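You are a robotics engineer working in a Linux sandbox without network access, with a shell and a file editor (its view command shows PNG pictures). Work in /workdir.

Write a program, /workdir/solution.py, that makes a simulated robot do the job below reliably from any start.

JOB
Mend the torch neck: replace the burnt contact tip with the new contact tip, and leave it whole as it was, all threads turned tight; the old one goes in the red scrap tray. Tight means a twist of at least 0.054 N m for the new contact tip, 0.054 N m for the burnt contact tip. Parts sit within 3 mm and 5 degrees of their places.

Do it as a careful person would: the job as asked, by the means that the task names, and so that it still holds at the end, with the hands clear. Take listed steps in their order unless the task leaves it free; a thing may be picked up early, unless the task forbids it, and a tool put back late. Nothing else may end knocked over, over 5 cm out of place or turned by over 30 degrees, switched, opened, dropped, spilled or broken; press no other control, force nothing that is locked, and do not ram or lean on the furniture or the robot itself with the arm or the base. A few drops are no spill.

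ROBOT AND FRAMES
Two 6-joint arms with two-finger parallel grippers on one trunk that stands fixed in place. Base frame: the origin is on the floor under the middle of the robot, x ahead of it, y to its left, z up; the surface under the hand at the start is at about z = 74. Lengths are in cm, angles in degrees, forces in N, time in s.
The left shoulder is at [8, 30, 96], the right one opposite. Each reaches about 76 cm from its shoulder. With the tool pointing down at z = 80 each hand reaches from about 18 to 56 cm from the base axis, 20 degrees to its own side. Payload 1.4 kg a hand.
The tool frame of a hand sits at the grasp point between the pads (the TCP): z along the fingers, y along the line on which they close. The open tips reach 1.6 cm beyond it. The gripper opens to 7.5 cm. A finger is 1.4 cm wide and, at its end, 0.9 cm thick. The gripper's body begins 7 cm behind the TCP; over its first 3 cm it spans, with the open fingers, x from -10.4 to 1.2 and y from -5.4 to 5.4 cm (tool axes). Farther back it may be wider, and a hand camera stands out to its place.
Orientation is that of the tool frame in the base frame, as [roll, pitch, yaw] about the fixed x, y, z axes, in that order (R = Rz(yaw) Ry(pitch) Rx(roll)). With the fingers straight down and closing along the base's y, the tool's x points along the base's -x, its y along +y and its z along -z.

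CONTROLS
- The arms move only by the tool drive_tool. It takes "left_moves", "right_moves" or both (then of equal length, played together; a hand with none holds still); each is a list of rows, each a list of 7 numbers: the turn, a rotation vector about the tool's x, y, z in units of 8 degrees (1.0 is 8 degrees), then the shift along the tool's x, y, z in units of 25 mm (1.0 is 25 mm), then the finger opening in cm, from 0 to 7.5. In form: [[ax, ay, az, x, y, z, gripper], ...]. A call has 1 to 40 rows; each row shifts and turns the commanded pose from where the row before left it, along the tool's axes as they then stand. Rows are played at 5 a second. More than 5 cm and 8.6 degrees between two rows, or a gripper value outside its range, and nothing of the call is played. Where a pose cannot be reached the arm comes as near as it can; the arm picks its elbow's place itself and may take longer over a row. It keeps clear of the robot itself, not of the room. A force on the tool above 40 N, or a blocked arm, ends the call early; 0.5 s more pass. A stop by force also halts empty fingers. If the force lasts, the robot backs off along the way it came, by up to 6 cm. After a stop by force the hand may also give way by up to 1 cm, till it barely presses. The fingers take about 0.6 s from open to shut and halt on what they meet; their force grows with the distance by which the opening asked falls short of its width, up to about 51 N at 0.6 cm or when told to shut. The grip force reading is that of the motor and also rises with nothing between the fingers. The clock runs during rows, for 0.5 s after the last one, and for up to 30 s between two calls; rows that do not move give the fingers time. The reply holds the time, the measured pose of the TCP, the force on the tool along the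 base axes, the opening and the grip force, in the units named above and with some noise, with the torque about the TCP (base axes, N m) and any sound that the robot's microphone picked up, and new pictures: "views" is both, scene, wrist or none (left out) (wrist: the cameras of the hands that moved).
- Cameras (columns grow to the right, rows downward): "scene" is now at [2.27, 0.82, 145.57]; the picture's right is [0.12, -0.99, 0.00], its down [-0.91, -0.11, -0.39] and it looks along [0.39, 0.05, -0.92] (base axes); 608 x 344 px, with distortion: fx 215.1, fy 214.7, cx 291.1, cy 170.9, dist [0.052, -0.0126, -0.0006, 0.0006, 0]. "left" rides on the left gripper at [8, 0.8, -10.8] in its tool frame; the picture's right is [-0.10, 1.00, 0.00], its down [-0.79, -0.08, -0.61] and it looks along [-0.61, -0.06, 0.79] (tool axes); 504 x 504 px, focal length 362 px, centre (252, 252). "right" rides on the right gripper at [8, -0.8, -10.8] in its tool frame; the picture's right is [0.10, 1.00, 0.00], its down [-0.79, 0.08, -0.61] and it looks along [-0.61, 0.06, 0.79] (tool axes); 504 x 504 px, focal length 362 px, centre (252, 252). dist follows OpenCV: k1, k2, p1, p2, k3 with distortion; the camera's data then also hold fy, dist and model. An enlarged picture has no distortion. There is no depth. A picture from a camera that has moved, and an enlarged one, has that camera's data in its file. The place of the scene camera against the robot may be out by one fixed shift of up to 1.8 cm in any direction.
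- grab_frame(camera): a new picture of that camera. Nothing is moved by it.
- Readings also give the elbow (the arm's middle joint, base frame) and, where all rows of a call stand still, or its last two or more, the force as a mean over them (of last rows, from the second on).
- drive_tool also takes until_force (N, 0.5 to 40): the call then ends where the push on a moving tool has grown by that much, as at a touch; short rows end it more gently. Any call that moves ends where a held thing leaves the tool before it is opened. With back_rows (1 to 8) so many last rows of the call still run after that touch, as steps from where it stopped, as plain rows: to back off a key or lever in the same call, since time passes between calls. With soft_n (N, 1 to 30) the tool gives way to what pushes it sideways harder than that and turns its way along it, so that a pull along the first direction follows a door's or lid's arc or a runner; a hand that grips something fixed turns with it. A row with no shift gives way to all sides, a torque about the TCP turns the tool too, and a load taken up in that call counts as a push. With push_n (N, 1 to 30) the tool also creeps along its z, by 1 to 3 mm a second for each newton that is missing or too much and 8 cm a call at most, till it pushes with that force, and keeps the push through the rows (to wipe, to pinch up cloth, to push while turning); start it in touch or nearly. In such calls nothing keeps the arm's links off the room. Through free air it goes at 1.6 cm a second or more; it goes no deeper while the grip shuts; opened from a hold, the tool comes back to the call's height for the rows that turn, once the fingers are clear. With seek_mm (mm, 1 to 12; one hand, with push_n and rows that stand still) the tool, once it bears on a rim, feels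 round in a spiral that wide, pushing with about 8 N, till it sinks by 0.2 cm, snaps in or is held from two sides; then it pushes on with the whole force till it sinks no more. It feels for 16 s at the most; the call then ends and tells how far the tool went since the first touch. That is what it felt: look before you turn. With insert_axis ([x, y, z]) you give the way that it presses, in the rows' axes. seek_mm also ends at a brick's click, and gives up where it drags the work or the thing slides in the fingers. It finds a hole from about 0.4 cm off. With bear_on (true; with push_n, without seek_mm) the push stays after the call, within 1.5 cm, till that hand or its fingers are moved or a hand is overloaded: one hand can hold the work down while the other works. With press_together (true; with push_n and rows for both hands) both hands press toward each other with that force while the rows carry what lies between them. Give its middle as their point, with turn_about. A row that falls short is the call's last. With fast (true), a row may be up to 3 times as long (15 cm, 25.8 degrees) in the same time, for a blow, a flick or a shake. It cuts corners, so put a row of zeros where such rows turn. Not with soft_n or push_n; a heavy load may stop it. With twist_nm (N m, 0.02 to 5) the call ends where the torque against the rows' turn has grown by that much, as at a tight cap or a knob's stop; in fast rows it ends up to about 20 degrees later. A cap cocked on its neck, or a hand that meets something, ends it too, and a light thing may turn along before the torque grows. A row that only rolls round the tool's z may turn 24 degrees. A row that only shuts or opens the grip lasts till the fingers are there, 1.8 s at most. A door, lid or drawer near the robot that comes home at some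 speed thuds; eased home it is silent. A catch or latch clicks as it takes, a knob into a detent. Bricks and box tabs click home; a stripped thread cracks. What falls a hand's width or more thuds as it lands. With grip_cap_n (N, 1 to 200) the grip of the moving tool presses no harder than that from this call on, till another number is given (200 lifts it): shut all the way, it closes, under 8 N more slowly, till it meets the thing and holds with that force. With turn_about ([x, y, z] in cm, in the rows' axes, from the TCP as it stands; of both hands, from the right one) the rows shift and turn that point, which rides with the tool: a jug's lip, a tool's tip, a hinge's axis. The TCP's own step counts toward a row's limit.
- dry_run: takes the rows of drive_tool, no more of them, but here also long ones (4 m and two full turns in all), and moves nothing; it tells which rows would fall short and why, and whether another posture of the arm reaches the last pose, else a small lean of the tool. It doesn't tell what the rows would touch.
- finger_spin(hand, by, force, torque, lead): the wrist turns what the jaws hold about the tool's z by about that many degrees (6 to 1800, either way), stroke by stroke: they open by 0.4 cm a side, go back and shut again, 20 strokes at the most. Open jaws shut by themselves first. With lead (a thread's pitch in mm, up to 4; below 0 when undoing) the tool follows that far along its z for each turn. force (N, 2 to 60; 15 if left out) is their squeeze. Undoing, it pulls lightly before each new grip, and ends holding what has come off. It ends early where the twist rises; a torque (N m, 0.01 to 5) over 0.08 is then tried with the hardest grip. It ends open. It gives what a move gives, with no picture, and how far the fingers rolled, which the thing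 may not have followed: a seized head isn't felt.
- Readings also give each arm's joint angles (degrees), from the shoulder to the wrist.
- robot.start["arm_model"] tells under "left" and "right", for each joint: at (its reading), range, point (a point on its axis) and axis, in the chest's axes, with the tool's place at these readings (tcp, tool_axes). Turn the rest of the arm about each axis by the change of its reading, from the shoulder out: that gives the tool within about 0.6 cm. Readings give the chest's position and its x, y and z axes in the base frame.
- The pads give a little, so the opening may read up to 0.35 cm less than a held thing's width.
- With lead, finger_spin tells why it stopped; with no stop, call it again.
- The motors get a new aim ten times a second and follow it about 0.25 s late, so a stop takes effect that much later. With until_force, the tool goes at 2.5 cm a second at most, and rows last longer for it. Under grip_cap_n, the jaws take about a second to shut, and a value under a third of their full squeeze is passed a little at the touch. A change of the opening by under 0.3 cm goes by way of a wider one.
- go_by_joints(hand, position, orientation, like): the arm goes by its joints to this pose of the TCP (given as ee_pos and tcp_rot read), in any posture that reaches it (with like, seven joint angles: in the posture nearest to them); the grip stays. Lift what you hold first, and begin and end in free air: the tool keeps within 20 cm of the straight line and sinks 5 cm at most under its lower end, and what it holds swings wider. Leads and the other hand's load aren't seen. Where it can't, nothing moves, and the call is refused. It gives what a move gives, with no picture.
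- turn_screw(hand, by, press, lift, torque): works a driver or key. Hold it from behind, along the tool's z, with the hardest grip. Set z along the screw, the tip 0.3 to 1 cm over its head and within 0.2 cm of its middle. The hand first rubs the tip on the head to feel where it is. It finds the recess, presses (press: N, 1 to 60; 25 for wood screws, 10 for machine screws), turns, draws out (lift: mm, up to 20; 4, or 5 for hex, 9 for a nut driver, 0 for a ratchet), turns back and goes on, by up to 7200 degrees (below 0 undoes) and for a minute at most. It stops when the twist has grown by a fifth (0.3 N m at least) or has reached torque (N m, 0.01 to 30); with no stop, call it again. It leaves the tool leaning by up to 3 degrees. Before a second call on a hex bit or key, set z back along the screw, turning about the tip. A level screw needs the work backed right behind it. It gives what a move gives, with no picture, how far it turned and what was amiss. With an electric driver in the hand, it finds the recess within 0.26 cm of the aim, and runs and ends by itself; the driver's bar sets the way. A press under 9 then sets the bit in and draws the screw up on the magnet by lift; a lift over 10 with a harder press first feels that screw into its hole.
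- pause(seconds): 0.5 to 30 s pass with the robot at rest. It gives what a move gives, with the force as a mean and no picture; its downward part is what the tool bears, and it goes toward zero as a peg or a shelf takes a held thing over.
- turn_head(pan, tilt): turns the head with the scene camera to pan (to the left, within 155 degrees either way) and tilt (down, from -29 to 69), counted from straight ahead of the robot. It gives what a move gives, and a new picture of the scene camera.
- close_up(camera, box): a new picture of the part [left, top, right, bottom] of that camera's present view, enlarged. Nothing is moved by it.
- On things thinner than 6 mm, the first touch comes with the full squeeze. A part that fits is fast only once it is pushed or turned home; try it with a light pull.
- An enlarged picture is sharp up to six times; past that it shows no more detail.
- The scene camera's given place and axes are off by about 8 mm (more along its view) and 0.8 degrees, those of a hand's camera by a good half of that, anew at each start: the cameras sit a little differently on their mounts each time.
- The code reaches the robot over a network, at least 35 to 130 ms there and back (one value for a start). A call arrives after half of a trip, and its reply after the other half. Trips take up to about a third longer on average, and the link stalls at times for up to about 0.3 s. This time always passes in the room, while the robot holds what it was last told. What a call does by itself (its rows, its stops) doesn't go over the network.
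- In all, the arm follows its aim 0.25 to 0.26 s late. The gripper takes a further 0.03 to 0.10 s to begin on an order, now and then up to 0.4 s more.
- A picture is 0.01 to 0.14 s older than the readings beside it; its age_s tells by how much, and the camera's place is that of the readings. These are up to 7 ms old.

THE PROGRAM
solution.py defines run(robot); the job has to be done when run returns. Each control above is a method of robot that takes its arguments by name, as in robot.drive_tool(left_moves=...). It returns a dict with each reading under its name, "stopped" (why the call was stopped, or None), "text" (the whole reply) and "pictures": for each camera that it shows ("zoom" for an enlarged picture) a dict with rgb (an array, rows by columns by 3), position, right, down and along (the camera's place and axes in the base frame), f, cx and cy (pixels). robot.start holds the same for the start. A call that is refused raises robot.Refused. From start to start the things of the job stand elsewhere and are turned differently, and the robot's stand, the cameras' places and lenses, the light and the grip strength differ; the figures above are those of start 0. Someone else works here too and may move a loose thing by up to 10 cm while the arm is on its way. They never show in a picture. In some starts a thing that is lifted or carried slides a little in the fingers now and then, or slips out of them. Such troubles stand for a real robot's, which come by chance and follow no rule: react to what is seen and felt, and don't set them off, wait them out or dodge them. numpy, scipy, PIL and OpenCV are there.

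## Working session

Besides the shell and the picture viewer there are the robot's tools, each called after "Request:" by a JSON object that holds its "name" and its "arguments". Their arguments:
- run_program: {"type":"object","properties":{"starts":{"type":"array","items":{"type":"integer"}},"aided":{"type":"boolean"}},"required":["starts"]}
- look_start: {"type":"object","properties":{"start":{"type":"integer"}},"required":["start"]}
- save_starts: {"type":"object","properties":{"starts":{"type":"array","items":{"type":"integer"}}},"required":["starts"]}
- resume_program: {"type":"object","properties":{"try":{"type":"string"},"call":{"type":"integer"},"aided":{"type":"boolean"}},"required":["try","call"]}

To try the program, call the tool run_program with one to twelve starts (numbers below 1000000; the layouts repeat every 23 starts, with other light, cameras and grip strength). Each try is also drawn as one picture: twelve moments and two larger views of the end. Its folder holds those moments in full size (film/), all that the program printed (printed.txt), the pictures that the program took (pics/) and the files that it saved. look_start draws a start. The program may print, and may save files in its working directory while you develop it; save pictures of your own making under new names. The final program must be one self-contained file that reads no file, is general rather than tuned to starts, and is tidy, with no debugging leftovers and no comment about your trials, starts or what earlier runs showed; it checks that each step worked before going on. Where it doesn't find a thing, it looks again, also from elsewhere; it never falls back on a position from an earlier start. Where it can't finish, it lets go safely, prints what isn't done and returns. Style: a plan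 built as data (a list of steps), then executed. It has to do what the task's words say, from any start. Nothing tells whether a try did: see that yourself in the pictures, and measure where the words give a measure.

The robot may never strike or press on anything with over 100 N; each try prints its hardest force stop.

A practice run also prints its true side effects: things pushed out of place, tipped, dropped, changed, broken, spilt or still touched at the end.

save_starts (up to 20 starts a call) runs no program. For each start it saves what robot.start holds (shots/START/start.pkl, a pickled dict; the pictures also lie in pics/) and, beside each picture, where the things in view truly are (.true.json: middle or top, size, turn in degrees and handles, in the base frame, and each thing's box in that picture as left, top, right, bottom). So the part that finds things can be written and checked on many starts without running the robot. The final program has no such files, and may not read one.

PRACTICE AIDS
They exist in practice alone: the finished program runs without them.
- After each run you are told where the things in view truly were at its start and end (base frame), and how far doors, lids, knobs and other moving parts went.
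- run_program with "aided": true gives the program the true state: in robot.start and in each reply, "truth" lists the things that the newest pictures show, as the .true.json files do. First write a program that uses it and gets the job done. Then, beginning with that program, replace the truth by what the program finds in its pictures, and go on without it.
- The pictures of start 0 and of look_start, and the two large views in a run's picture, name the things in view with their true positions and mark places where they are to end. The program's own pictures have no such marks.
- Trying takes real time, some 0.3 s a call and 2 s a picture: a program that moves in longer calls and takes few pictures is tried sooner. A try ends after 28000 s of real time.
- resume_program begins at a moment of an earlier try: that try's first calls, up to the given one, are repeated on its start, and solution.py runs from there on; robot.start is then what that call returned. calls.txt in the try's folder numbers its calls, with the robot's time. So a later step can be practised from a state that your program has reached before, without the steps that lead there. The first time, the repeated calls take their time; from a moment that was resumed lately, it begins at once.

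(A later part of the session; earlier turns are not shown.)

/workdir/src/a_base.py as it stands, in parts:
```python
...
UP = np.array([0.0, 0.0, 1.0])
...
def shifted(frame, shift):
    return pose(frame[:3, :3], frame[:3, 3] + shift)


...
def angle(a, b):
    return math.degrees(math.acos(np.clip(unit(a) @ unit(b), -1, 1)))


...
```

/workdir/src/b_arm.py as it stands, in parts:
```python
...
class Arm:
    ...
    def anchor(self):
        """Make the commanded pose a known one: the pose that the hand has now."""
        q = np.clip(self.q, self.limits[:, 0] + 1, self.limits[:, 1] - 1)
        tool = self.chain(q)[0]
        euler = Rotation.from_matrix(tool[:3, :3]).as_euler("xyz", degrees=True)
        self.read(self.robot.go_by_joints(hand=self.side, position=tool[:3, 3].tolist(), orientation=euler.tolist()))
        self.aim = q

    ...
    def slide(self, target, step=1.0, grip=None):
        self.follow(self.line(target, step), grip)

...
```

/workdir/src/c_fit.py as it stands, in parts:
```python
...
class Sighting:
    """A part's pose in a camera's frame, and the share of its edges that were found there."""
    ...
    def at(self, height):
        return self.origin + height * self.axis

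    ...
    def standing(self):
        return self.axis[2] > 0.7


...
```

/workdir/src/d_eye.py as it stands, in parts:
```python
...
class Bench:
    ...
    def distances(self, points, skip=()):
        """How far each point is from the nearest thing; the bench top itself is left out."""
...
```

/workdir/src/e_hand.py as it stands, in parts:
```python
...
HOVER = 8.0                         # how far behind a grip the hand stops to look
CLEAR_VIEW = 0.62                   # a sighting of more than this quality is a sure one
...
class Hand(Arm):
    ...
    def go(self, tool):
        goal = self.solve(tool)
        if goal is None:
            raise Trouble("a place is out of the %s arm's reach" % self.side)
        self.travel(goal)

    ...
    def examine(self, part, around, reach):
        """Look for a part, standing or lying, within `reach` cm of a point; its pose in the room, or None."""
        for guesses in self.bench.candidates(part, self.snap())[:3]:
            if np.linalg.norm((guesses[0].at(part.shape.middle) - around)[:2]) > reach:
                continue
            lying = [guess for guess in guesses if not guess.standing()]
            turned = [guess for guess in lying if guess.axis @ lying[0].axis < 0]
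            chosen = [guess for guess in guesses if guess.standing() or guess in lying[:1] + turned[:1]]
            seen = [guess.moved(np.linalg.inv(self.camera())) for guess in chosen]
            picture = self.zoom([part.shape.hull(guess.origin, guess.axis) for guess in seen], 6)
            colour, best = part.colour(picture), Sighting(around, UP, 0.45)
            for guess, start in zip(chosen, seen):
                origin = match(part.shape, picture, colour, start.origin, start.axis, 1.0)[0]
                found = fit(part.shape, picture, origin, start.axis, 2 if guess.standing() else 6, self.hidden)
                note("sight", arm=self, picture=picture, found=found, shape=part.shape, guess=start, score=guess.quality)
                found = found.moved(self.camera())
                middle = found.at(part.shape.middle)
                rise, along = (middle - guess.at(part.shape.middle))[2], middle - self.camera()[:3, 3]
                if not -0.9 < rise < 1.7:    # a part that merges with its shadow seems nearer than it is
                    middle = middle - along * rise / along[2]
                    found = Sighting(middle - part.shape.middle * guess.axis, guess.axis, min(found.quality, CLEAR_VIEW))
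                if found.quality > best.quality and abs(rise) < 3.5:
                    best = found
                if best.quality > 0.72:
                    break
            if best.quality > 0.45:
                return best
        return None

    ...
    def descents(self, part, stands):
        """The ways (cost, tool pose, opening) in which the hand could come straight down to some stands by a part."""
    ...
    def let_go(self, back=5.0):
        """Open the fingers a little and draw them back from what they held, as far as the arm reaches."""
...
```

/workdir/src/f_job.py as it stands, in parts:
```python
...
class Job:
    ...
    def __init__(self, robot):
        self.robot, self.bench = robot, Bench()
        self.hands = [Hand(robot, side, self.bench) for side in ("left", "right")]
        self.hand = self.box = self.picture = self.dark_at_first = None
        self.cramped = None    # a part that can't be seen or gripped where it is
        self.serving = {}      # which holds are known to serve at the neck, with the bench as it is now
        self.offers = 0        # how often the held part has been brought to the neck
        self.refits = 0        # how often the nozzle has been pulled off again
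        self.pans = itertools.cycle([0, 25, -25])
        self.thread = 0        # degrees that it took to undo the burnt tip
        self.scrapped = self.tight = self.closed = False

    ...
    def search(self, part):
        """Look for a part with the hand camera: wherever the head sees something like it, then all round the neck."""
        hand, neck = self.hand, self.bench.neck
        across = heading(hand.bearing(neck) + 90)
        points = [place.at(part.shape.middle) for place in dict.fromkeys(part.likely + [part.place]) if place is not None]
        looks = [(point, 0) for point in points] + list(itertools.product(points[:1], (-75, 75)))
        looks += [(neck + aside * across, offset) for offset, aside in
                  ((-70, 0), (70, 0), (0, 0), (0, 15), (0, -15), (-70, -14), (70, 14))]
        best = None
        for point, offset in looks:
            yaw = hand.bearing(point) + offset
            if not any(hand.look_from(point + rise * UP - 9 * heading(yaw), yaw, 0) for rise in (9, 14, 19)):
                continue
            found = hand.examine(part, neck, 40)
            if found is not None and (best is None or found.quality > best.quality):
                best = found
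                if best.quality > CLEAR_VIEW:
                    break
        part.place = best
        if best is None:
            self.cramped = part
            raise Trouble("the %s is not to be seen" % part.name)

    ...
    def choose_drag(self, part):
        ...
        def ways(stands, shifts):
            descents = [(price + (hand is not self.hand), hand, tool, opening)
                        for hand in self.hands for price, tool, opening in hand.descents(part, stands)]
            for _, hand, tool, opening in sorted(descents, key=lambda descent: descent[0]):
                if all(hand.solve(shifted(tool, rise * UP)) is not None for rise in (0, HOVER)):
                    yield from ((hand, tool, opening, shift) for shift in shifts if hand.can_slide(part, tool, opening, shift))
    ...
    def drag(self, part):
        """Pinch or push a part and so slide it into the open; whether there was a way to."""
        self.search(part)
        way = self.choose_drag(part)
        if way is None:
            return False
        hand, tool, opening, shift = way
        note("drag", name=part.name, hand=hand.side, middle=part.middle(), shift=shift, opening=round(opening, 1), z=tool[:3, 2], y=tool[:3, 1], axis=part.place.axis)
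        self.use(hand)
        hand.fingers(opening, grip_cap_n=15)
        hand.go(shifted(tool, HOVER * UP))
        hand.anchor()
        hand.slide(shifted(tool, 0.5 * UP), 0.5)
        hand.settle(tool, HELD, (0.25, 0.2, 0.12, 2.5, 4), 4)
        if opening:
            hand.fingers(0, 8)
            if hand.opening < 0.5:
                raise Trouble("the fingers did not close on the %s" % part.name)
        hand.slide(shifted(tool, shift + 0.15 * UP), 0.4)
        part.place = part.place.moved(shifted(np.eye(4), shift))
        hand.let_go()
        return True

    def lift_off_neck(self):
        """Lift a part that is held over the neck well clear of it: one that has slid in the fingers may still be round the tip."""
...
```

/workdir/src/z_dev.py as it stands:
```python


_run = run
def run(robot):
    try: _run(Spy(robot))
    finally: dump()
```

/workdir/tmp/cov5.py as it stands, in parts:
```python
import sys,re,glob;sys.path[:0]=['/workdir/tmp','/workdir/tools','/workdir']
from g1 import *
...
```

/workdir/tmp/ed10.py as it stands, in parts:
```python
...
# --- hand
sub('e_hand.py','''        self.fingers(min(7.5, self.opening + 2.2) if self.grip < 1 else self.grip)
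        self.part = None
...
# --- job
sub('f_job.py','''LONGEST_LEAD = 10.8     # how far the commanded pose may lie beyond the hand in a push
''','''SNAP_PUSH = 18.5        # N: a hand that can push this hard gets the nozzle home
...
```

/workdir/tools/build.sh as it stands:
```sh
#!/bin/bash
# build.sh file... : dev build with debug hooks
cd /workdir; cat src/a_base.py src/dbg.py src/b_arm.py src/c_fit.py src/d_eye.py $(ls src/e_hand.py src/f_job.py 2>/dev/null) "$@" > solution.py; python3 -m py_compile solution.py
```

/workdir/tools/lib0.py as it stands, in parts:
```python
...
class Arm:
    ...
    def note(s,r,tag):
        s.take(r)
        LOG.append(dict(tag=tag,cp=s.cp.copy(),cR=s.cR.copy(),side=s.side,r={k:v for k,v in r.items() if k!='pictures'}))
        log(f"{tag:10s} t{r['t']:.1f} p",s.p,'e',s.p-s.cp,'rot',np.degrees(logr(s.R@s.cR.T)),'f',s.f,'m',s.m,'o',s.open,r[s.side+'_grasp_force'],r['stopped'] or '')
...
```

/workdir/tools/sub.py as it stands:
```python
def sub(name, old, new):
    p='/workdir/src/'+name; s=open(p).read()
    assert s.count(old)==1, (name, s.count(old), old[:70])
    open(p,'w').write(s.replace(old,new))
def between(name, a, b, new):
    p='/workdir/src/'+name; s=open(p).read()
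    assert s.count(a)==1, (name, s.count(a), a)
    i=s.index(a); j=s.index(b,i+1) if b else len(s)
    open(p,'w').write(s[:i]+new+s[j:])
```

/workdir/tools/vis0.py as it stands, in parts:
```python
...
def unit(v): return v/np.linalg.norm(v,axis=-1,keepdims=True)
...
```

```bash
cd /workdir; cat > tmp/e1.py <<'EOF'
import sys; sys.path.insert(0,'/workdir/tools')
from sub import *
sub('e_hand.py', '''                if not -0.9 < rise < 1.7:    # a part that merges with its shadow seems nearer than it is
                    middle = middle - along * rise / along[2]
                    found = Sighting(middle - part.shape.middle * guess.axis, guess.axis, min(found.quality, CLEAR_VIEW))
''', '''                # A picture tells little along its ray, least of all where a part merges with its shadow.
                grounded = middle - along * rise / along[2]
                if not -0.9 < rise < 1.7:
                    found = Sighting(grounded - part.shape.middle * guess.axis, guess.axis, min(found.quality, CLEAR_VIEW))
                elif not guess.standing() and self.bench.distances(np.array([grounded, middle - rise * UP]), [part]).min() > 0:
                    found = Sighting(grounded - part.shape.middle * found.axis, found.axis, found.quality)
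''')
sub('f_job.py', '''        hand.go(shifted(tool, HOVER * UP))
        hand.anchor()
        hand.slide(shifted(tool, 0.5 * UP), 0.5)
''', '''        hand.go(shifted(tool, HOVER * UP))
        self.failed_drags.append(tool)
        found = hand.examine(part, part.middle(), 3)
        if found is not None and found.quality > CLEAR_VIEW and angle(found.axis, part.place.axis) < 15:
            note("drag_look", by=found.at(part.shape.middle) - part.middle())
            tool, part.place = shifted(tool, (found.at(part.shape.middle) - part.middle()) * (1 - UP)), found
        hand.anchor()
        hand.slide(shifted(tool, 0.5 * UP), 0.5)
''')
sub('f_job.py', '''        hand.let_go()
        return True
''', '''        hand.let_go()
        self.failed_drags.pop()
        return True
''')
sub('f_job.py', '''            descents = [(price + (hand is not self.hand), hand, tool, opening)
                        for hand in self.hands for price, tool, opening in hand.descents(part, stands)]
''', '''            descents = [(price + (hand is not self.hand) + 3 * sum(np.abs(tool - t).max() < 0.3 for t in self.failed_drags),
                         hand, tool, opening) for hand in self.hands for price, tool, opening in hand.descents(part, stands)]
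''')
sub('f_job.py', '''        self.serving = {}      # which holds''', '''        self.failed_drags = [] # the tool poses from which a cramped part could not be slid away
        self.serving = {}      # which holds''')
sub('f_job.py', '''                  ((-70, 0), (70, 0), (0, 0), (0, 15), (0, -15), (-70, -14), (70, 14))]
''', '''                  ((-70, 0), (70, 0), (0, 0), (0, 15), (0, -15), (-70, -14), (70, 14))]
        behind_tray = self.bench.tray[:3, 3] + 6 * unit(self.bench.tray[:3, 3] * (1 - UP)) + 3 * UP
        looks += [(behind_tray, offset) for offset in (-90, -45, 45, 90)]
''')
sub('f_job.py','''wherever the head sees something like it, then all round the neck."""''','''wherever the head sees something like it, then all round the neck
        and behind the tray."""''')
EOF
python3 tmp/e1.py; grep -n "def search" -A26 src/f_job.py; grep -E "TRUE new|HOOK|drag |sight TIP|survey name=new" runs/054_start307/log.txt | cut -c1-150 | sed -n 8,40p;  grep -E "TRUE new|HOOK|drag |TROUBLE" runs/054_start306/log.txt | cut -c1-170 | sed -n 5,40p
```

```text
76:    def search(self, part):
77-        """Look for a part with the hand camera: wherever the head sees something like it, then all round the neck
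78-        and behind the tray."""
79-        hand, neck = self.hand, self.bench.neck
80-        across = heading(hand.bearing(neck) + 90)
81-        points = [place.at(part.shape.middle) for place in dict.fromkeys(part.likely + [part.place]) if place is not None]
82-        looks = [(point, 0) for point in points] + list(itertools.product(points[:1], (-75, 75)))
83-        looks += [(neck + aside * across, offset) for offset, aside in
84-                  ((-70, 0), (70, 0), (0, 0), (0, 15), (0, -15), (-70, -14), (70, 14))]
85-        behind_tray = self.bench.tray[:3, 3] + 6 * unit(self.bench.tray[:3, 3] * (1 - UP)) + 3 * UP
86-        looks += [(behind_tray, offset) for offset in (-90, -45, 45, 90)]
87-        best = None
88-        for point, offset in looks:
89-            yaw = hand.bearing(point) + offset
90-            if not any(hand.look_from(point + rise * UP - 9 * heading(yaw), yaw, 0) for rise in (9, 14, 19)):
91-                continue
92-            found = hand.examine(part, neck, 40)
93-            if found is not None and (best is None or found.quality > best.quality):
94-                best = found
95-                if best.quality > CLEAR_VIEW:
96-                    break
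97-        part.place = best
98-        if best is None:
99-            self.cramped = part
100-            raise Trouble("the %s is not to be seen" % part.name)
101-
102-    def look_at_neck(self):
#99   TRUE new contact tip [38.5, -1.2, 78.1] tilt 0 yaw 35.0
#100   TRUE new contact tip [35.5, -4.1, 81.1] tilt 1 yaw 34.0
#101 t134 sight TIP q0.85 s0.85 room [37.27 -3.55 79.1 ] [-0.1  0.5] tool [ 1.83 -0.01  2.28] [-45.1   0. ]
HOOK fetched after 0
#102   TRUE new contact tip [24.0, 15.8, 82.5] tilt 46 yaw 59.0
#104   TRUE new contact tip [24.2, 15.9, 77.4] tilt 46 yaw 58.0
#105   TRUE new contact tip [24.2, 17.0, 74.6] tilt 90 yaw 0.0
HOOK dropped by tray 2 [26.22 16.88 74.  ]
#112 t160 sight TIP q0.30 s0.51 room [40.53  0.57 88.04] [3.6 3.1] tool [ 0.18 -0.45  7.49] [-19.5  -0.4]
#114 t166 survey name=new tip likely=[(array([26.44, 15.3 , 74.59]), array([0., 1., 0.]), np.float64(0.87)), (array([ 72.71, -16.  ,  74.  ]), array([
#115 t166 survey name=new tip likely=[(array([26.45, 15.31, 74.59]), array([0., 1., 0.]), np.float64(0.87)), (array([ 72.71, -16.01,  74.  ]), array([
#127 t203 sight TIP q0.70 s0.83 room [26.07 15.2  74.79] [-0.4 57.3] tool [-6.17 20.73 18.14] [-38.3  42.6]
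#127 t203 sight TIP q0.47 s0.82 room [25.86 20.26 73.72] [  0.  -57.2] tool [-9.43 24.62 19.15] [ 38.5 -42.3]
#127 t203 sight TIP q0.50 s0.81 room [26.25 15.05 74.53] [0.4 0.7] tool [-6.2  20.5  18.39] [-0.4 -0.2]
#131 t212 survey name=new tip likely=[(array([26.45, 15.3 , 74.59]), array([0., 1., 0.]), np.float64(0.87))]
#140 t237 sight TIP q0.45 s0.81 room [25.88 19.95 73.43] [  0.9 -57.2] tool [-9.25 23.9  19.87] [ 37.9 -42.8]
#140 t237 sight TIP q0.74 s0.81 room [26.1  15.16 74.66] [-0.4 57.3] tool [-6.18 20.22 18.63] [-38.4  42.5]
#142 t254 survey name=new tip likely=[(array([26.45, 15.3 , 74.59]), array([0., 1., 0.]), np.float64(0.87)), (array([ 72.71, -16.  ,  74.  ]), array([
#145 t260 sight TIP q0.12 s0.47 room [ 71.87 -15.52  75.21] [-0.2  0.7] tool [-2.86  1.3  12.71] [-24.7   0.4]
#145 t260 sight TIP q0.38 s0.33 room [ 76.11 -10.85  73.07] [ 16.1 -55. ] tool [-6.51  5.08 16.79] [ -5.5 -57. ]
#145 t260 sight TIP q0.30 s0.33 room [ 77.06 -14.62  73.1 ] [-17.1  54.3] tool [-6.7   1.2  16.88] [ 3.  56.6]
#155 t290 sight TIP q0.75 s0.81 room [26.1  15.21 74.73] [-0.4 57.3] tool [-6.29 20.69 18.19] [-38.7  42.3]
#159 t299 survey name=new tip likely=[(array([26.44, 15.3 , 74.59]), array([0., 1., 0.]), np.float64(0.88))]
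#168 t323 sight TIP q0.75 s0.82 room [26.16 15.23 74.69] [-0.3 57.3] tool [-5.98 20.42 18.67] [-38.3  42.6]
#170 t340 survey name=new tip likely=[(array([26.24, 19.3 , 74.59]), array([ 0.1 , -0.99,  0.  ]), np.float64(0.84))]
#179 t366 sight TIP q0.73 s0.82 room [26.11 15.24 74.73] [-0.4 57.3] tool [-5.96 20.62 18.25] [-38.4  42.6]
#183 t374 survey name=new tip likely=[(array([26.46, 15.29, 74.59]), array([0., 1., 0.]), np.float64(0.86))]
#192 t399 sight TIP q0.74 s0.83 room [26.07 15.16 74.73] [-0.4 57.3] tool [-6.11 20.33 18.61] [-38.5  42.4]
#194 t414 survey name=new tip likely=[(array([26.45, 15.3 , 74.59]), array([0., 1., 0.]), np.float64(0.87)), (array([ 72.71, -16.  ,  74.  ]), array([
#206 t450 sight TIP q0.51 s0.84 room [25.99 19.79 73.86] [  0.6 -57.3] tool [-9.27 24.04 19.08] [ 38.4 -42.5]
#206 t450 sight TIP q0.75 s0.82 room [26.15 15.22 74.75] [-0.3 57.3] tool [-6.29 20.56 18.23] [-38.6  42.4]
#210 t458 survey name=new tip likely=[(array([26.44, 15.3 , 74.59]), array([0., 1., 0.]), np.float64(0.87)), (array([ 72.71, -16.  ,  74.  ]), array([
#222 t494 sight TIP q0.51 s0.83 room [25.9  19.93 73.69] [  0.7 -57.3] tool [-9.14 24.04 19.33] [ 38.4 -42.5]
#61   TRUE new contact tip [26.7, 7.1, 83.6] tilt 45 yaw -123.0
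#63   TRUE new contact tip [26.4, 7.0, 78.5] tilt 45 yaw -123.0
#64   TRUE new contact tip [25.5, 7.0, 74.6] tilt 90 yaw -90.0
HOOK dropped by tray 1 [27.98  4.95 74.  ]
#77 t129 TROUBLE what=there is no way to grip the new tip where it is
#87 t154 drag name=new tip hand=right middle=[27.1   4.54 74.9 ] shift=[ 4.58 -8.89  0.  ] opening=6.0 z=[-0.01  0.64 -0.77] y=[-1.   -0.02  0.  ] axis=[-1.    0.05 -0.04
#94   TRUE new contact tip [26.0, 7.0, 74.6] tilt 93 yaw -83.0
#95   TRUE new contact tip [30.4, -1.6, 74.6] tilt 89 yaw -87.0
#103 t198 TROUBLE what=there is no way to grip the new tip where it is
#110 t213 drag name=new tip hand=right middle=[31.33 -4.08 74.85] shift=[-0.88 -6.95  0.  ] opening=6.0 z=[ 0.  0. -1.] y=[-1.    0.02  0.  ] axis=[-1.   -0.05  0.03]
#118   TRUE new contact tip [29.6, -8.5, 74.6] tilt 90 yaw -87.0
#166 t311 TROUBLE what=a place is out of the left arm's reach
#174 t327 TROUBLE what=there is no way to grip the new tip where it is
#181 t345 drag name=new tip hand=left middle=[ 30.63 -11.25  74.82] shift=[ 3.63 -5.99  0.  ] opening=2.7 z=[ 0.  0. -1.] y=[ 0.01 -1.    0.  ] axis=[-1.   -0.02  0.05]
#188   TRUE new contact tip [29.6, -8.2, 74.6] tilt 90 yaw -90.0
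#189   TRUE new contact tip [33.0, -14.4, 74.8] tilt 90 yaw -90.0
#191   TRUE new contact tip [33.0, -14.4, 74.6] tilt 90 yaw -90.0
#214   TRUE new contact tip [33.0, -14.5, 76.6] tilt 90 yaw -90.0
#215   TRUE new contact tip [33.0, -14.5, 81.6] tilt 90 yaw -90.0
HOOK fetched after 1
#217   TRUE new contact tip [34.6, 4.8, 84.5] tilt 84 yaw -5.0
#218   TRUE new contact tip [34.5, 4.6, 82.4] tilt 84 yaw -6.0
#220   TRUE new contact tip [34.5, 4.7, 77.7] tilt 84 yaw -6.0
#221   TRUE new contact tip [34.9, -0.6, 74.6] tilt 90 yaw 4.0
HOOK dropped by plate 2 [36.18  1.8  74.  ]
#234 t469 TROUBLE what=there is no way to grip the new tip where it is
#244 t488 drag name=new tip hand=left middle=[36.16 -2.98 74.75] shift=[-4.42 -5.43  0.  ] opening=3.8 z=[ 0.12  0.23 -0.97] y=[ 0.89 -0.46  0.  ] axis=[-0.01  1.   -0.02
#252   TRUE new contact tip [35.6, -0.3, 74.6] tilt 89 yaw -13.0
#253   TRUE new contact tip [31.7, -5.6, 74.7] tilt 88 yaw -21.0
#255   TRUE new contact tip [31.7, -5.6, 74.6] tilt 90 yaw -21.0
#273   TRUE new contact tip [31.5, -5.4, 76.1] tilt 90 yaw -20.0
#274   TRUE new contact tip [31.5, -5.5, 81.1] tilt 89 yaw -20.0
HOOK fetched after 2
#276   TRUE new contact tip [26.6, 7.9, 83.7] tilt 69 yaw 86.0
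#277   TRUE new contact tip [26.6, 7.9, 82.7] tilt 69 yaw 86.0
#279   TRUE new contact tip [26.7, 8.1, 77.8] tilt 69 yaw 86.0
```

```bash
cd /workdir; sed -i 's/self.failed_drags = \[\] # the tool/self.misses = []       # the tool/; s/self\.failed_drags/self.misses/g' src/f_job.py; bash tools/build.sh src/z_dev.py; cd tmp; python3 smoke.py | tail -3; python3 mock.py | tail -5; cd ..; sed -i 's/^ATTEMPTS, DROPS, SALT, WHICH.*/ATTEMPTS, DROPS, SALT, WHICH = 12, 2, 1, "new"/' src/z_wall.py; bash tools/build.sh src/z_dev.py src/z_wall.py
```

```text
attrs {'tolist', 'astype', 'T'}
unused ['state', 'truth'] []
ok
Done: the new tip is tight, the nozzle is on, and the burnt tip is in the scrap tray.
151 calls
dragged to [-7.52 -8.04 -9.81]
dragged to [ 2.44 -5.62 -9.16]
moved to [-7.83 -1.66 -9.89]
```

Request:
{"name": "run_program", "arguments": {"starts": [300,302,304,305,308,309,310,311], "aided": true}}

```text
start 300: the program ran to its end; ended at 815 s after 373 calls; force stops 0; side effects: none; picture: runs/055_start300/film.png
truly, at the start (base frame, cm): new contact tip middle [47.4, -21.2, 76.1], turned -42.0 degrees; gas nozzle middle [44.9, -3.0, 87.9], turned -90.0 degrees; red scrap tray top [34.4, 16.0, 74.4], turned 90.0 degrees; red scrap tray middle [34.4, 16.0, 75.4], turned -90.0 degrees; yellow plug middle [37.0, 50.5, 74.7], turned 0.0 degrees; blue plug middle [44.8, 50.1, 74.7], turned 0.0 degrees; green plug middle [29.2, 49.7, 74.7], turned 0.0 degrees; red plug middle [40.9, 52.7, 74.7], turned 0.0 degrees; black plug middle [33.1, 52.1, 74.7], turned 0.0 degrees; leaflet middle [63.6, -4.1, 87.3], turned -89.0 degrees
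truly, at the end (base frame, cm): new contact tip middle [37.6, 8.9, 74.6], turned 92.0 degrees; gas nozzle middle [44.9, -3.0, 87.9], turned -90.0 degrees; red scrap tray top [36.2, 16.7, 74.4], turned 99.0 degrees; green plug middle [29.2, 49.7, 74.7], turned 0.0 degrees; black plug middle [33.1, 52.1, 74.7], turned 0.0 degrees; yellow plug middle [37.0, 50.5, 74.7], turned 0.0 degrees; red plug middle [40.9, 52.7, 74.7], turned 0.0 degrees; blue plug middle [44.8, 50.1, 74.7], turned 0.0 degrees; red scrap tray middle [36.2, 16.7, 75.4], turned -81.0 degrees
Trouble: there is no way to grip the new tip where it is
Trouble: the fingers did not close on the new tip
Trouble: there is no way to grip the new tip where it is
Trouble: there is no way to grip the new tip where it is
Trouble: there is no way to grip the new tip where it is
Trouble: there is no way to grip the new tip where it is
Trouble: there is no way to grip the new tip where it is
Trouble: there is no way to grip the new tip where it is
Trouble: there is no way to grip the new tip where it is
Trouble: there is no way to grip the new tip where it is
Trouble: there is no way to grip the new tip where it is
Not done: drop

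start 302: the program ran to its end; ended at 613 s after 289 calls; force stops 0; side effects: none; picture: runs/055_start302/film.png
truly, at the start (base frame, cm): new contact tip middle [62.4, 7.8, 76.1], turned -151.0 degrees; gas nozzle middle [44.9, 7.0, 87.9], turned -90.0 degrees; red scrap tray top [36.6, 4.9, 74.4], turned 49.0 degrees; red scrap tray middle [36.6, 4.9, 75.4], turned -131.0 degrees; blue plug middle [44.8, 60.1, 74.7], turned 0.0 degrees
truly, at the end (base frame, cm): new contact tip middle [51.3, 27.8, 74.6], turned 12.0 degrees; gas nozzle middle [44.9, 7.0, 87.9], turned -90.0 degrees; red scrap tray top [36.5, 5.0, 74.4], turned 49.0 degrees; yellow plug middle [37.0, 60.5, 74.7], turned 0.0 degrees; black plug middle [33.1, 62.1, 74.7], turned 0.0 degrees; red scrap tray middle [36.5, 5.0, 75.4], turned -131.0 degrees
Trouble: there is no way to grip the new tip where it is
Trouble: there is no way to grip the new tip where it is
Trouble: something holds up the left hand
Trouble: there is no way to grip the new tip where it is
Trouble: something holds up the left hand
Trouble: there is no way to grip the new tip where it is
Done: the new tip is tight, the nozzle is on, and the burnt tip is in the scrap tray.

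start 304: the program ran to its end; ended at 551 s after 257 calls; force stops 0; side effects: none; picture: runs/055_start304/film.png
truly, at the start (base frame, cm): new contact tip middle [29.3, -9.8, 76.1], turned 148.0 degrees; gas nozzle middle [44.9, -3.0, 87.9], turned -90.0 degrees; red scrap tray top [34.4, 16.0, 74.4], turned 90.0 degrees; red scrap tray middle [34.4, 16.0, 75.4], turned -90.0 degrees; yellow plug middle [37.0, 50.5, 74.7], turned 0.0 degrees; blue plug middle [44.8, 50.1, 74.7], turned 0.0 degrees; green plug middle [29.2, 49.7, 74.7], turned 0.0 degrees; red plug middle [40.9, 52.7, 74.7], turned 0.0 degrees; black plug middle [33.1, 52.1, 74.7], turned 0.0 degrees; leaflet middle [74.5, -5.0, 87.3], turned -79.0 degrees
truly, at the end (base frame, cm): new contact tip middle [46.6, -3.6, 74.6], turned -65.0 degrees; gas nozzle middle [44.9, -3.0, 87.9], turned -90.0 degrees; red scrap tray top [34.4, 16.0, 74.4], turned 90.0 degrees; green plug middle [29.2, 49.7, 74.7], turned 0.0 degrees; black plug middle [33.1, 52.1, 74.7], turned 0.0 degrees; yellow plug middle [37.0, 50.5, 74.7], turned 0.0 degrees; red plug middle [40.9, 52.7, 74.7], turned 0.0 degrees; blue plug middle [44.8, 50.1, 74.7], turned 0.0 degrees; red scrap tray middle [34.4, 16.0, 75.4], turned -90.0 degrees
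Trouble: there is no way to grip the new tip where it is
Trouble: the right arm stopped: stopped in row 6 (right hand): the held thing left the tool; the commanded pose is now the measured one
Trouble: there is no way to grip the new tip where it is
Trouble: there is no way to grip the new tip where it is
Trouble: there is no way to grip the new tip where it is
Trouble: there is no way to grip the new tip where it is
Trouble: there is no way to grip the new tip where it is
Trouble: there is no way to grip the new tip where it is
Trouble: there is no way to grip the new tip where it is
Trouble: there is no way to grip the new tip where it is
Trouble: there is no way to grip the new tip where it is
Trouble: there is no way to grip the new tip where it is
Not done: drop

start 305: the program ran to its end; ended at 425 s after 232 calls; force stops 0; side effects: none; picture: runs/055_start305/film.png
truly, at the start (base frame, cm): new contact tip middle [49.4, -21.4, 76.1], turned 2.0 degrees; gas nozzle middle [44.9, -13.0, 87.9], turned -90.0 degrees; red scrap tray top [34.4, 6.0, 74.4], turned 90.0 degrees; yellow plug middle [37.0, 40.5, 74.7], turned 0.0 degrees; blue plug middle [44.8, 40.1, 74.7], turned 0.0 degrees; red plug middle [40.9, 42.7, 74.7], turned 0.0 degrees; black plug middle [33.1, 42.1, 74.7], turned 0.0 degrees; green plug middle [29.2, 39.7, 74.7], turned 0.0 degrees; red scrap tray middle [34.4, 6.0, 75.4], turned -90.0 degrees; leaflet middle [74.3, -3.8, 87.3], turned -74.0 degrees
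truly, at the end (base frame, cm): new contact tip middle [35.5, -9.1, 74.6], turned -51.0 degrees; gas nozzle middle [44.9, -13.0, 87.9], turned -90.0 degrees; red scrap tray top [35.6, 6.1, 74.4], turned 97.0 degrees; green plug middle [29.2, 39.7, 74.7], turned 0.0 degrees; black plug middle [33.1, 42.1, 74.7], turned 0.0 degrees; yellow plug middle [37.0, 40.5, 74.7], turned 0.0 degrees; red plug middle [40.9, 42.7, 74.7], turned 0.0 degrees; blue plug middle [44.8, 40.1, 74.7], turned 0.0 degrees; red scrap tray middle [35.6, 6.1, 75.4], turned -83.0 degrees
Trouble: there is no way to grip the new tip where it is
Trouble: the fingers did not close on the new tip
Trouble: there is no way to grip the new tip where it is
Done: the new tip is tight, the nozzle is on, and the burnt tip is in the scrap tray.

start 308: the program ran to its end; ended at 566 s after 248 calls; force stops 0; side effects: none; picture: runs/055_start308/film.png
truly, at the start (base frame, cm): new contact tip middle [43.5, -4.9, 76.1], turned 59.0 degrees; gas nozzle middle [44.9, -3.0, 87.9], turned -90.0 degrees; red scrap tray top [34.4, 16.0, 74.4], turned 90.0 degrees; red scrap tray middle [34.4, 16.0, 75.4], turned -90.0 degrees; yellow plug middle [37.0, 50.5, 74.7], turned 0.0 degrees; blue plug middle [44.8, 50.1, 74.7], turned 0.0 degrees; green plug middle [29.2, 49.7, 74.7], turned 0.0 degrees; red plug middle [40.9, 52.7, 74.7], turned 0.0 degrees; black plug middle [33.1, 52.1, 74.7], turned 0.0 degrees; leaflet middle [73.2, -12.7, 87.3], turned -96.0 degrees
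truly, at the end (base frame, cm): new contact tip middle [39.7, 6.1, 74.6], turned -179.0 degrees; gas nozzle middle [44.9, -3.0, 87.9], turned -90.0 degrees; red scrap tray top [34.4, 16.0, 74.4], turned 90.0 degrees; green plug middle [29.2, 49.7, 74.7], turned 0.0 degrees; black plug middle [33.1, 52.1, 74.7], turned 0.0 degrees; yellow plug middle [37.0, 50.5, 74.7], turned 0.0 degrees; red plug middle [40.9, 52.7, 74.7], turned 0.0 degrees; blue plug middle [44.8, 50.1, 74.7], turned 0.0 degrees; red scrap tray middle [34.4, 16.0, 75.4], turned -90.0 degrees
Trouble: there is no way to grip the new tip where it is
Trouble: there is no way to grip the new tip where it is
Trouble: there is no way to grip the new tip where it is
Trouble: there is no way to grip the new tip where it is
Trouble: there is no way to grip the new tip where it is
Trouble: there is no way to grip the new tip where it is
Trouble: there is no way to grip the new tip where it is
Trouble: there is no way to grip the new tip where it is
Trouble: there is no way to grip the new tip where it is
Trouble: there is no way to grip the new tip where it is
Trouble: there is no way to grip the new tip where it is
Not done: drop

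start 309: the program ran to its end; ended at 622 s after 303 calls; force stops 0; side effects: none; picture: runs/055_start309/film.png
truly, at the start (base frame, cm): new contact tip middle [40.4, -13.8, 76.1], turned -81.0 degrees; gas nozzle middle [43.8, -12.7, 87.9], turned -135.0 degrees; red scrap tray top [49.8, 8.2, 74.4], turned 45.0 degrees; leaflet middle [61.4, -24.8, 87.3], turned -119.0 degrees; red scrap tray middle [49.8, 8.2, 75.4], turned -135.0 degrees; green plug middle [69.9, 35.6, 74.7], turned -45.0 degrees; black plug middle [74.4, 34.6, 74.7], turned -45.0 degrees; yellow plug middle [76.0, 30.7, 74.7], turned -45.0 degrees; red plug middle [80.3, 29.5, 74.7], turned -45.0 degrees; blue plug middle [81.2, 24.9, 74.7], turned -45.0 degrees
truly, at the end (base frame, cm): new contact tip middle [48.6, -1.6, 74.6], turned 135.0 degrees; gas nozzle middle [43.8, -12.7, 87.9], turned -135.0 degrees; red scrap tray top [49.8, 8.2, 74.4], turned 45.0 degrees; leaflet middle [61.4, -24.8, 87.3], turned -119.0 degrees; red scrap tray middle [49.8, 8.2, 75.4], turned -135.0 degrees
Trouble: there is no way to grip the new tip where it is
Trouble: there is no way to grip the new tip where it is
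Trouble: there is no way to grip the new tip where it is
Trouble: there is no way to grip the new tip where it is
Trouble: there is no way to grip the new tip where it is
Trouble: there is no way to grip the new tip where it is
Trouble: there is no way to grip the new tip where it is
Trouble: there is no way to grip the new tip where it is
Trouble: there is no way to grip the new tip where it is
Trouble: there is no way to grip the new tip where it is
Not done: drop

start 310: the program ran to its end; ended at 340 s after 177 calls; force stops 0; side effects: tn scrap was pushed out of place; picture: runs/055_start310/film.png
truly, at the start (base frame, cm): new contact tip middle [29.6, -0.5, 76.1], turned -91.0 degrees; gas nozzle middle [34.9, 7.0, 87.9], turned -90.0 degrees; red scrap tray top [24.4, 26.0, 74.4], turned 90.0 degrees; red scrap tray middle [24.4, 26.0, 75.4], turned -90.0 degrees; leaflet middle [65.6, 14.1, 87.3], turned -92.0 degrees; green plug middle [19.2, 59.7, 74.7], turned 0.0 degrees; black plug middle [23.1, 62.1, 74.7], turned 0.0 degrees
truly, at the end (base frame, cm): new contact tip middle [42.0, 1.8, 74.6], turned 157.0 degrees; gas nozzle middle [34.9, 7.0, 87.9], turned -90.0 degrees; red scrap tray top [47.3, -1.2, 74.4], turned -114.0 degrees; blue plug middle [34.8, 60.1, 74.7], turned 0.0 degrees; yellow plug middle [27.0, 60.5, 74.7], turned 0.0 degrees; green plug middle [19.2, 59.7, 74.7], turned 0.0 degrees; red plug middle [30.9, 62.7, 74.7], turned 0.0 degrees; black plug middle [23.1, 62.1, 74.7], turned 0.0 degrees
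Trouble: there is no way to grip the new tip where it is
Trouble: the fingers did not close on the new tip
Done: the new tip is tight, the nozzle is on, and the burnt tip is in the scrap tray.

start 311: the program ran to its end; ended at 865 s after 360 calls; force stops 0; side effects: none; picture: runs/055_start311/film.png
truly, at the start (base frame, cm): new contact tip middle [27.2, 3.1, 76.1], turned -80.0 degrees; gas nozzle middle [39.9, -3.0, 87.9], turned -90.0 degrees; red scrap tray top [30.1, -12.9, 74.4], turned -14.0 degrees; red scrap tray middle [30.1, -12.9, 75.4], turned 166.0 degrees; blue plug middle [39.8, 50.1, 74.7], turned 0.0 degrees; yellow plug middle [32.0, 50.5, 74.7], turned 0.0 degrees; red plug middle [35.9, 52.7, 74.7], turned 0.0 degrees; leaflet middle [65.5, -4.0, 87.3], turned -69.0 degrees
truly, at the end (base frame, cm): new contact tip middle [38.8, -10.4, 74.6], turned -14.0 degrees; gas nozzle middle [39.9, -3.0, 87.9], turned -90.0 degrees; red scrap tray top [30.1, -12.9, 74.4], turned -14.0 degrees; yellow plug middle [32.0, 50.5, 74.7], turned 0.0 degrees; green plug middle [24.2, 49.7, 74.7], turned 0.0 degrees; black plug middle [28.1, 52.1, 74.7], turned 0.0 degrees; blue plug middle [39.8, 50.1, 74.7], turned 0.0 degrees; red plug middle [35.9, 52.7, 74.7], turned 0.0 degrees; red scrap tray middle [30.1, -12.9, 75.4], turned 166.0 degrees
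Trouble: there is no way to grip the new tip where it is
Trouble: there is no way to grip the new tip where it is
Trouble: there is no way to grip the new tip where it is
Trouble: there is no way to grip the new tip where it is
Trouble: there is no way to grip the new tip where it is
Trouble: there is no way to grip the new tip where it is
Trouble: there is no way to grip the new tip where it is
Trouble: there is no way to grip the new tip where it is
Trouble: there is no way to grip the new tip where it is
Trouble: there is no way to grip the new tip where it is
Trouble: there is no way to grip the new tip where it is
Not done: drop
```

```bash
cd /workdir; grep -vE "arrived|overview|tray tray|fingertip|calibrate|NOZZLE" runs/055_start310/log.txt | grep -A200 "HOOK dropped" | cut -c1-170 | sed 's/name=new tip //; s/contact tip//' | head -70; for n in 300 305 302; do echo "=== $n"; grep -E "TROUBLE|TRUE new|TRUE red| drag|HOOK|settle" runs/055_start$n/log.txt | grep -v "no way to grip" | grep -A200 "HOOK dropped" | cut -c1-175 | sed 's/name=new tip //; s/contact tip//' | head -24; done
```

```text
HOOK dropped by plate 3 [39.55 20.25 74.  ]
#69 t108 sight TIP q0.35 s0.51 room [32.64 10.91 89.2 ] [ 3.  -2.2] tool [0.54 0.47 6.45] [-18.3   0.2]
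#71 t113 survey likely=[(array([39.76, 25.18, 74.59]), array([-0.1 , -0.99,  0.  ]), np.float64(0.81)), (array([62.14, -2.  , 74.  ]), array([0., 0., 1.]), n
#71 t113 STEP name=drop
#72 t113 survey likely=[(array([39.76, 25.17, 74.59]), array([-0.1 , -0.99,  0.  ]), np.float64(0.8)), (array([62.14, -2.  , 74.  ]), array([0., 0., 1.]), np
#75 t118 sight TIP q0.90 s0.88 room [39.13 21.26 74.64] [ 3.9 57.2] tool [-9.29 -1.86  8.49] [ 9.8 56.4]
#75 t118 TROUBLE what=there is no way to grip the new tip where it is
#79 t126 survey likely=[(array([39.75, 25.17, 74.59]), array([-0.1 , -0.99,  0.  ]), np.float64(0.8)), (array([62.14, -2.  , 74.  ]), array([0., 0., 1.]), np
#79 t126 STEP name=make room to grip a cramped part
#82 t130 sight TIP q0.90 s0.88 room [39.13 21.2  74.66] [ 4.3 57.1] tool [-9.34 -1.84  8.44] [ 9.4 56.5]
#82 t130 drag hand=left middle=[39.32 23.59 74.59] shift=[ 6.78 -1.73  0.  ] opening=3.8 z=[ 0.  0. -1.] y=[-0.84  0.55  0.  ] axis=[ 0.07  1.   -0.02]
#86 t141 sight TIP q0.82 s0.83 room [39.04 21.1  74.76] [ 3.3 57.2] tool [ 2.4  -1.41  8.64] [-49.6  28.7]
#86 t141 drag_look by=[-0.11 -0.07  0.  ]
#88   TRUE new  [47.7, 15.7, 74.6] tilt 90 yaw -156.0
#90 t148 settle miss=[ 0.07  0.13 -0.03 -1.55  0.49  0.15] tries=1
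#91 t153 TROUBLE what=the fingers did not close on the new tip
#98 t164 survey likely=[(array([46.84, 19.19, 74.59]), array([ 0.41, -0.91,  0.  ]), np.float64(0.8)), (array([62.14, -2.  , 74.  ]), array([0., 0., 1.]), np
#98 t164 STEP name=drop
#99 t164 survey likely=[(array([46.84, 19.19, 74.59]), array([ 0.41, -0.91,  0.  ]), np.float64(0.8)), (array([62.14, -2.  , 74.  ]), array([0., 0., 1.]), np
#102 t170 sight TIP q0.85 s0.85 room [48.1  15.7  74.49] [-25.2  51.3] tool [-9.91 -1.4   8.78] [40.2 40.7]
#102 t170 grip fallback=left yaw=-46 lean=40
#106 t176 sight TIP q0.88 s0.83 room [48.08 15.47 74.51] [-23.2  52.4] tool [-1.87  0.33 10.61] [43.4  1.8]
#109 t180 sight TIP q0.82 s0.92 room [48.19 15.68 74.51] [-23.4  52.3] tool [-1.89  0.07  6.31] [43.7  0.2]
#111 t183 sight TIP q0.85 s0.92 room [48.14 15.53 74.5 ] [-23.2  52.4] tool [-1.81 -0.11  2.96] [43.7  0.5]
#114   TRUE new  [47.5, 15.7, 76.3] tilt 90 yaw -169.0
#115   TRUE new  [46.1, 18.5, 80.3] tilt 89 yaw -178.0
#116 t191 sight TIP q0.74 s0.89 room [46.45 18.34 80.12] [-22.6  52.6] tool [-1.86 -0.06  2.97] [43.8  0.8]
HOOK fetched after 1
#117   TRUE new  [30.1, 26.3, 83.3] tilt 45 yaw 92.0
#119   TRUE new  [29.9, 26.3, 78.2] tilt 45 yaw 92.0
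#120   TRUE new  [29.9, 25.3, 74.6] tilt 90 yaw 180.0
HOOK dropped by tray 3 [30.09 27.91 74.  ]
#127 t212 sight TIP q0.35 s0.53 room [32.62 10.91 89.21] [ 3.1 -2.2] tool [0.36 0.6  5.95] [-17.7   0. ]
#129 t217 survey likely=[(array([29.53, 25.03, 74.59]), array([0.1 , 0.99, 0.  ]), np.float64(0.71)), (array([62.14, -2.  , 74.  ]), array([0., 0., 1.]), np.
#129 t217 STEP name=drop
#130 t217 survey likely=[(array([29.53, 25.07, 74.59]), array([0.1 , 0.99, 0.  ]), np.float64(0.71)), (array([62.14, -2.  , 74.  ]), array([0., 0., 1.]), np.
#133 t225 sight TIP q0.20 s0.54 room [61.27 -4.7  74.27] [0.3 0.3] tool [-3.97 -3.13 14.  ] [-24.3   0.5]
#133 t225 sight TIP q0.21 s0.36 room [63.17 -4.53 73.  ] [ 13.2 -55.7] tool [-4.84 -2.03 15.82] [-36.7 -41.4]
#133 t225 sight TIP q0.24 s0.36 room [65.93 -9.21 70.97] [51.3 25.4] tool [-8.28 -4.69 19.66] [-29.6  47.8]
#136 t232 sight TIP q0.44 s0.95 room [29.49 28.01 73.54] [-2.7 -0.2] tool [-8.43  0.36  9.59] [ 0.5 -3.8]
#136 t232 sight TIP q0.45 s0.89 room [29.41 25.61 74.72] [ 0.4 57.1] tool [-10.8    0.04   8.39] [56.8  5.5]
#136 t232 sight TIP q0.80 s0.87 room [29.45 29.32 74.94] [ -0.6 -57.3] tool [-7.12  0.41  8.19] [-57.   -5.8]
#136 t232 grip fallback=left yaw=101 lean=0
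#140 t242 sight TIP q0.86 s0.95 room [29.51 29.04 74.83] [ -0.5 -57.3] tool [-2.26 -0.69  8.42] [57.3  0.4]
#143 t245 sight TIP q0.86 s0.97 room [29.56 28.98 74.84] [ -0.6 -57.3] tool [-2.13 -0.54  3.88] [57.3  0.1]
#145 t248 sight TIP q0.87 s0.93 room [29.67 28.96 74.81] [ -0.6 -57.3] tool [-2.29 -0.82  1.2 ] [57.3  0.2]
#150 t255 settle miss=[ 0.03 -0.76 -0.1  -1.75 -1.32  0.16] tries=3
#151 t255 sight TIP q0.87 s0.93 room [29.66 28.97 74.82] [ -0.6 -57.3] tool [-2.32 -0.75  1.29] [57.2 -0.1]
#156 t261 settle miss=[ 0.03 -0.64 -0.1  -1.15 -1.21  0.18] tries=3
#157 t261 sight TIP q0.88 s0.93 room [29.69 28.98 74.84] [ -0.7 -57.3] tool [-2.32 -0.67  1.25] [57.2 -0.1]
#162 t268 settle miss=[-0.02 -0.65 -0.03 -0.14 -1.19 -0.16] tries=3
#163   TRUE new  [29.7, 25.4, 74.7] tilt 88 yaw 168.0
#163   TRUE red scrap tray [24.6, 25.9, 75.4] tilt 0 yaw -90.0
#164   TRUE red scrap tray [24.6, 25.9, 75.5] tilt 2 yaw -90.0
#165   TRUE new  [30.0, 25.3, 76.6] tilt 87 yaw 169.0
#165   TRUE red scrap tray [24.9, 25.9, 77.4] tilt 1 yaw -90.0
#166   TRUE new  [30.0, 25.3, 81.6] tilt 88 yaw 169.0
#166   TRUE red scrap tray [25.0, 25.9, 82.4] tilt 1 yaw -90.0
#167 t280 sight TIP q0.52 s0.80 room [29.7  29.93 80.67] [ -0.3 -56.8] tool [-3.37 -0.29  2.35] [56.8 -0.2]
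HOOK fetched after 2
#167 t280 put_down point=[42.72  2.73 74.  ] yaw=-75 lean=-8 bare=6.099999904632568 first=True
#168   TRUE new  [41.4, 8.5, 85.0] tilt 82 yaw -12.0
#168   TRUE red scrap tray [46.4, 9.4, 85.8] tilt 6 yaw 107.0
#169   TRUE new  [42.8, 1.4, 78.6] tilt 81 yaw -52.0
#169   TRUE red scrap tray [47.2, -1.2, 79.3] tilt 7 yaw 67.0
#170 t323 sight TIP q0.51 s0.80 room [41.22  0.6  77.29] [22.  52.7] tool [-3.4  -0.28  2.28] [56.1 -0.5]
#172   TRUE new  [42.5, 1.3, 76.0] tilt 77 yaw -60.0
#172   TRUE red scrap tray [46.9, -1.2, 76.6] tilt 10 yaw 67.0
#173   TRUE new  [42.8, 1.2, 75.8] tilt 77 yaw -61.0
#173   TRUE red scrap tray [47.1, -1.4, 76.5] tilt 10 yaw 67.0
=== 300
HOOK dropped by tray 2 [27.07  9.33 74.  ]
#85 t148 drag hand=right middle=[26.75  7.77 74.59] shift=[  4.67 -12.13   0.  ] opening=3.5 z=[ 0.22  0.6  -0.77] y=[-0.94  0.34  0.  ] axis=[ 0.02 -1.   -0.  ]
#89 t159 drag_look by=[-0.12  0.25  0.  ]
#96 t172 settle miss=[-0.58 -0.09 -0.14 -1.1   0.59  0.47] tries=3
#97   TRUE new  [29.4, 10.7, 74.6] tilt 90 yaw -16.0
#97 t176 TROUBLE what=the fingers did not close on the new tip
#115 t215 drag hand=left middle=[27.87  9.4  74.59] shift=[ 0.29 -3.99  0.  ] opening=4.4 z=[-0.38 -0.28 -0.88] y=[ 0.6 -0.8  0. ] axis=[-0.27 -0.96  0.01]
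#155 t278 settle miss=[-0.03 -0.01 -0.07 -0.51  0.71  0.36] tries=1
#156   TRUE new  [30.0, 10.6, 74.6] tilt 90 yaw -48.0
#156   TRUE red scrap tray [36.1, 16.4, 75.4] tilt 0 yaw -82.0
#157   TRUE new  [30.5, 7.2, 74.7] tilt 103 yaw -64.0
#159   TRUE new  [30.8, 7.2, 74.6] tilt 90 yaw -53.0
#178 t325 settle miss=[ 0.14 -0.07 -0.01  0.84 -2.31 -0.96] tries=2
#182   TRUE new  [30.7, 7.3, 76.6] tilt 90 yaw -52.0
#183   TRUE new  [30.8, 7.4, 81.6] tilt 90 yaw -52.0
HOOK fetched after 1
#185   TRUE new  [37.4, 8.8, 81.9] tilt 55 yaw 110.0
#187   TRUE new  [37.4, 8.8, 77.2] tilt 55 yaw 110.0
#188   TRUE new  [37.6, 8.9, 74.6] tilt 90 yaw 92.0
#188   TRUE red scrap tray [36.2, 16.7, 75.4] tilt 0 yaw -81.0
HOOK dropped by tray 1 [36.69  6.85 74.  ]
=== 305
HOOK dropped by tray 2 [27.32  0.74 74.  ]
#85 t141 drag hand=right middle=[27.13 -2.21 74.59] shift=[ 3.71 -9.29  0.  ] opening=3.0 z=[ 0.09  0.64 -0.77] y=[-0.99  0.14  0.  ] axis=[ 0.03 -1.    0.02]
#89 t152 drag_look by=[-0.19  0.41  0.  ]
#96 t164 settle miss=[-0.48 -0.26 -0.04  0.91 -1.27  1.08] tries=3
#97   TRUE new  [29.1, -0.3, 74.7] tilt 97 yaw -42.0
#97 t168 TROUBLE what=the fingers did not close on the new tip
#101   TRUE new  [29.1, -0.2, 74.6] tilt 90 yaw -9.0
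#118 t208 drag hand=left middle=[27.83 -1.24 74.59] shift=[ 1.65 -9.86  0.  ] opening=3.6 z=[-0.15 -0.21 -0.97] y=[ 0.82 -0.57  0.  ] axis=[-0.18 -0.98 -0.02]
#159 t271 settle miss=[-0.   -0.1  -0.12 -0.11  0.42  0.27] tries=1
#160   TRUE new  [30.1, -0.3, 74.6] tilt 90 yaw -34.0
#160   TRUE red scrap tray [35.6, 6.1, 75.4] tilt 0 yaw -83.0
#161   TRUE new  [32.2, -9.7, 74.6] tilt 93 yaw -45.0
#163   TRUE new  [32.2, -9.6, 74.6] tilt 90 yaw -32.0
#182 t321 settle miss=[ 0.    0.06 -0.04 -1.02  1.21  1.58] tries=3
#186   TRUE new  [32.1, -9.3, 76.0] tilt 90 yaw -34.0
#187   TRUE new  [32.0, -9.3, 80.9] tilt 90 yaw -35.0
HOOK fetched after 1
#189   TRUE new  [32.0, -2.3, 82.0] tilt 83 yaw 121.0
#191   TRUE new  [32.1, -2.4, 77.3] tilt 83 yaw 119.0
#192   TRUE new  [30.3, -3.5, 74.6] tilt 90 yaw -76.0
HOOK dropped by tray 1 [31.15 -3.   74.  ]
#217 t385 settle miss=[-0.03  0.14  0.05 -0.7   0.31 -0.87] tries=1
#221   TRUE new  [30.1, -3.1, 76.4] tilt 90 yaw -75.0
#222   TRUE new  [30.2, -3.4, 81.5] tilt 90 yaw -75.0
=== 302
HOOK dropped by tray 1 [34.04 -3.61 74.  ]
#92 t150 drag hand=left middle=[35.29 -4.87 74.59] shift=[ 0.87 -6.95  0.  ] opening=6.0 z=[ 0.  0. -1.] y=[ 0.78 -0.63  0.  ] axis=[ 0.73 -0.68 -0.  ]
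#103 t171 settle miss=[ 0.27  0.14 -0.13  1.11 -1.7   0.1 ] tries=3
#105   TRUE new  [36.4, -9.5, 74.6] tilt 91 yaw -131.0
#124   TRUE new  [36.5, -9.3, 74.6] tilt 90 yaw -132.0
#125   TRUE new  [36.2, -8.9, 76.1] tilt 91 yaw -131.0
#126   TRUE new  [35.3, -8.0, 80.8] tilt 91 yaw -130.0
HOOK fetched after 1
#128   TRUE new  [39.0, -1.1, 82.1] tilt 84 yaw -49.0
#130   TRUE new  [39.2, -1.4, 77.2] tilt 84 yaw -49.0
#131   TRUE new  [38.2, -2.5, 74.6] tilt 90 yaw -44.0
HOOK dropped by tray 3 [39.41 -3.17 74.  ]
#163 t309 drag hand=left middle=[38.62 -4.1  74.59] shift=[-7.07 -7.07  0.  ] opening=3.9 z=[ 0.  0. -1.] y=[ 0.96 -0.26  0.  ] axis=[ 0.71  0.71 -0.03]
#167 t321 drag_look by=[0.01 0.08 0.  ]
#174 t333 settle miss=[ 0.02 -0.08 -2.84  3.07  3.01  1.45] tries=3
#174 t333 TROUBLE what=something holds up the left hand
#202 t401 drag hand=left middle=[38.73 -4.06 74.59] shift=[-7.06 -7.09  0.  ] opening=4.5 z=[ 0.  0. -1.] y=[ 1.   -0.09  0.  ] axis=[ 0.71  0.71 -0.03]
#206 t411 drag_look by=[-0.13  0.07  0.  ]
#213 t422 settle miss=[-0.18  0.3  -2.81  1.88  2.59  1.89] tries=3
#213 t422 TROUBLE what=something holds up the left hand
#241 t490 drag hand=left middle=[38.71 -4.   74.59] shift=[-4.94 -4.96  0.  ] opening=6.0 z=[ 0.  0. -1.] y=[0.71 0.71 0.  ] axis=[ 0.71  0.71 -0.03]
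#245 t499 drag_look by=[-0.28 -0.08  0.  ]
#251 t509 settle miss=[ 0.05  0.03  0.03  0.21 -0.25  0.99] tries=3
#253   TRUE new  [35.9, -4.9, 74.8] tilt 84 yaw -46.0
```

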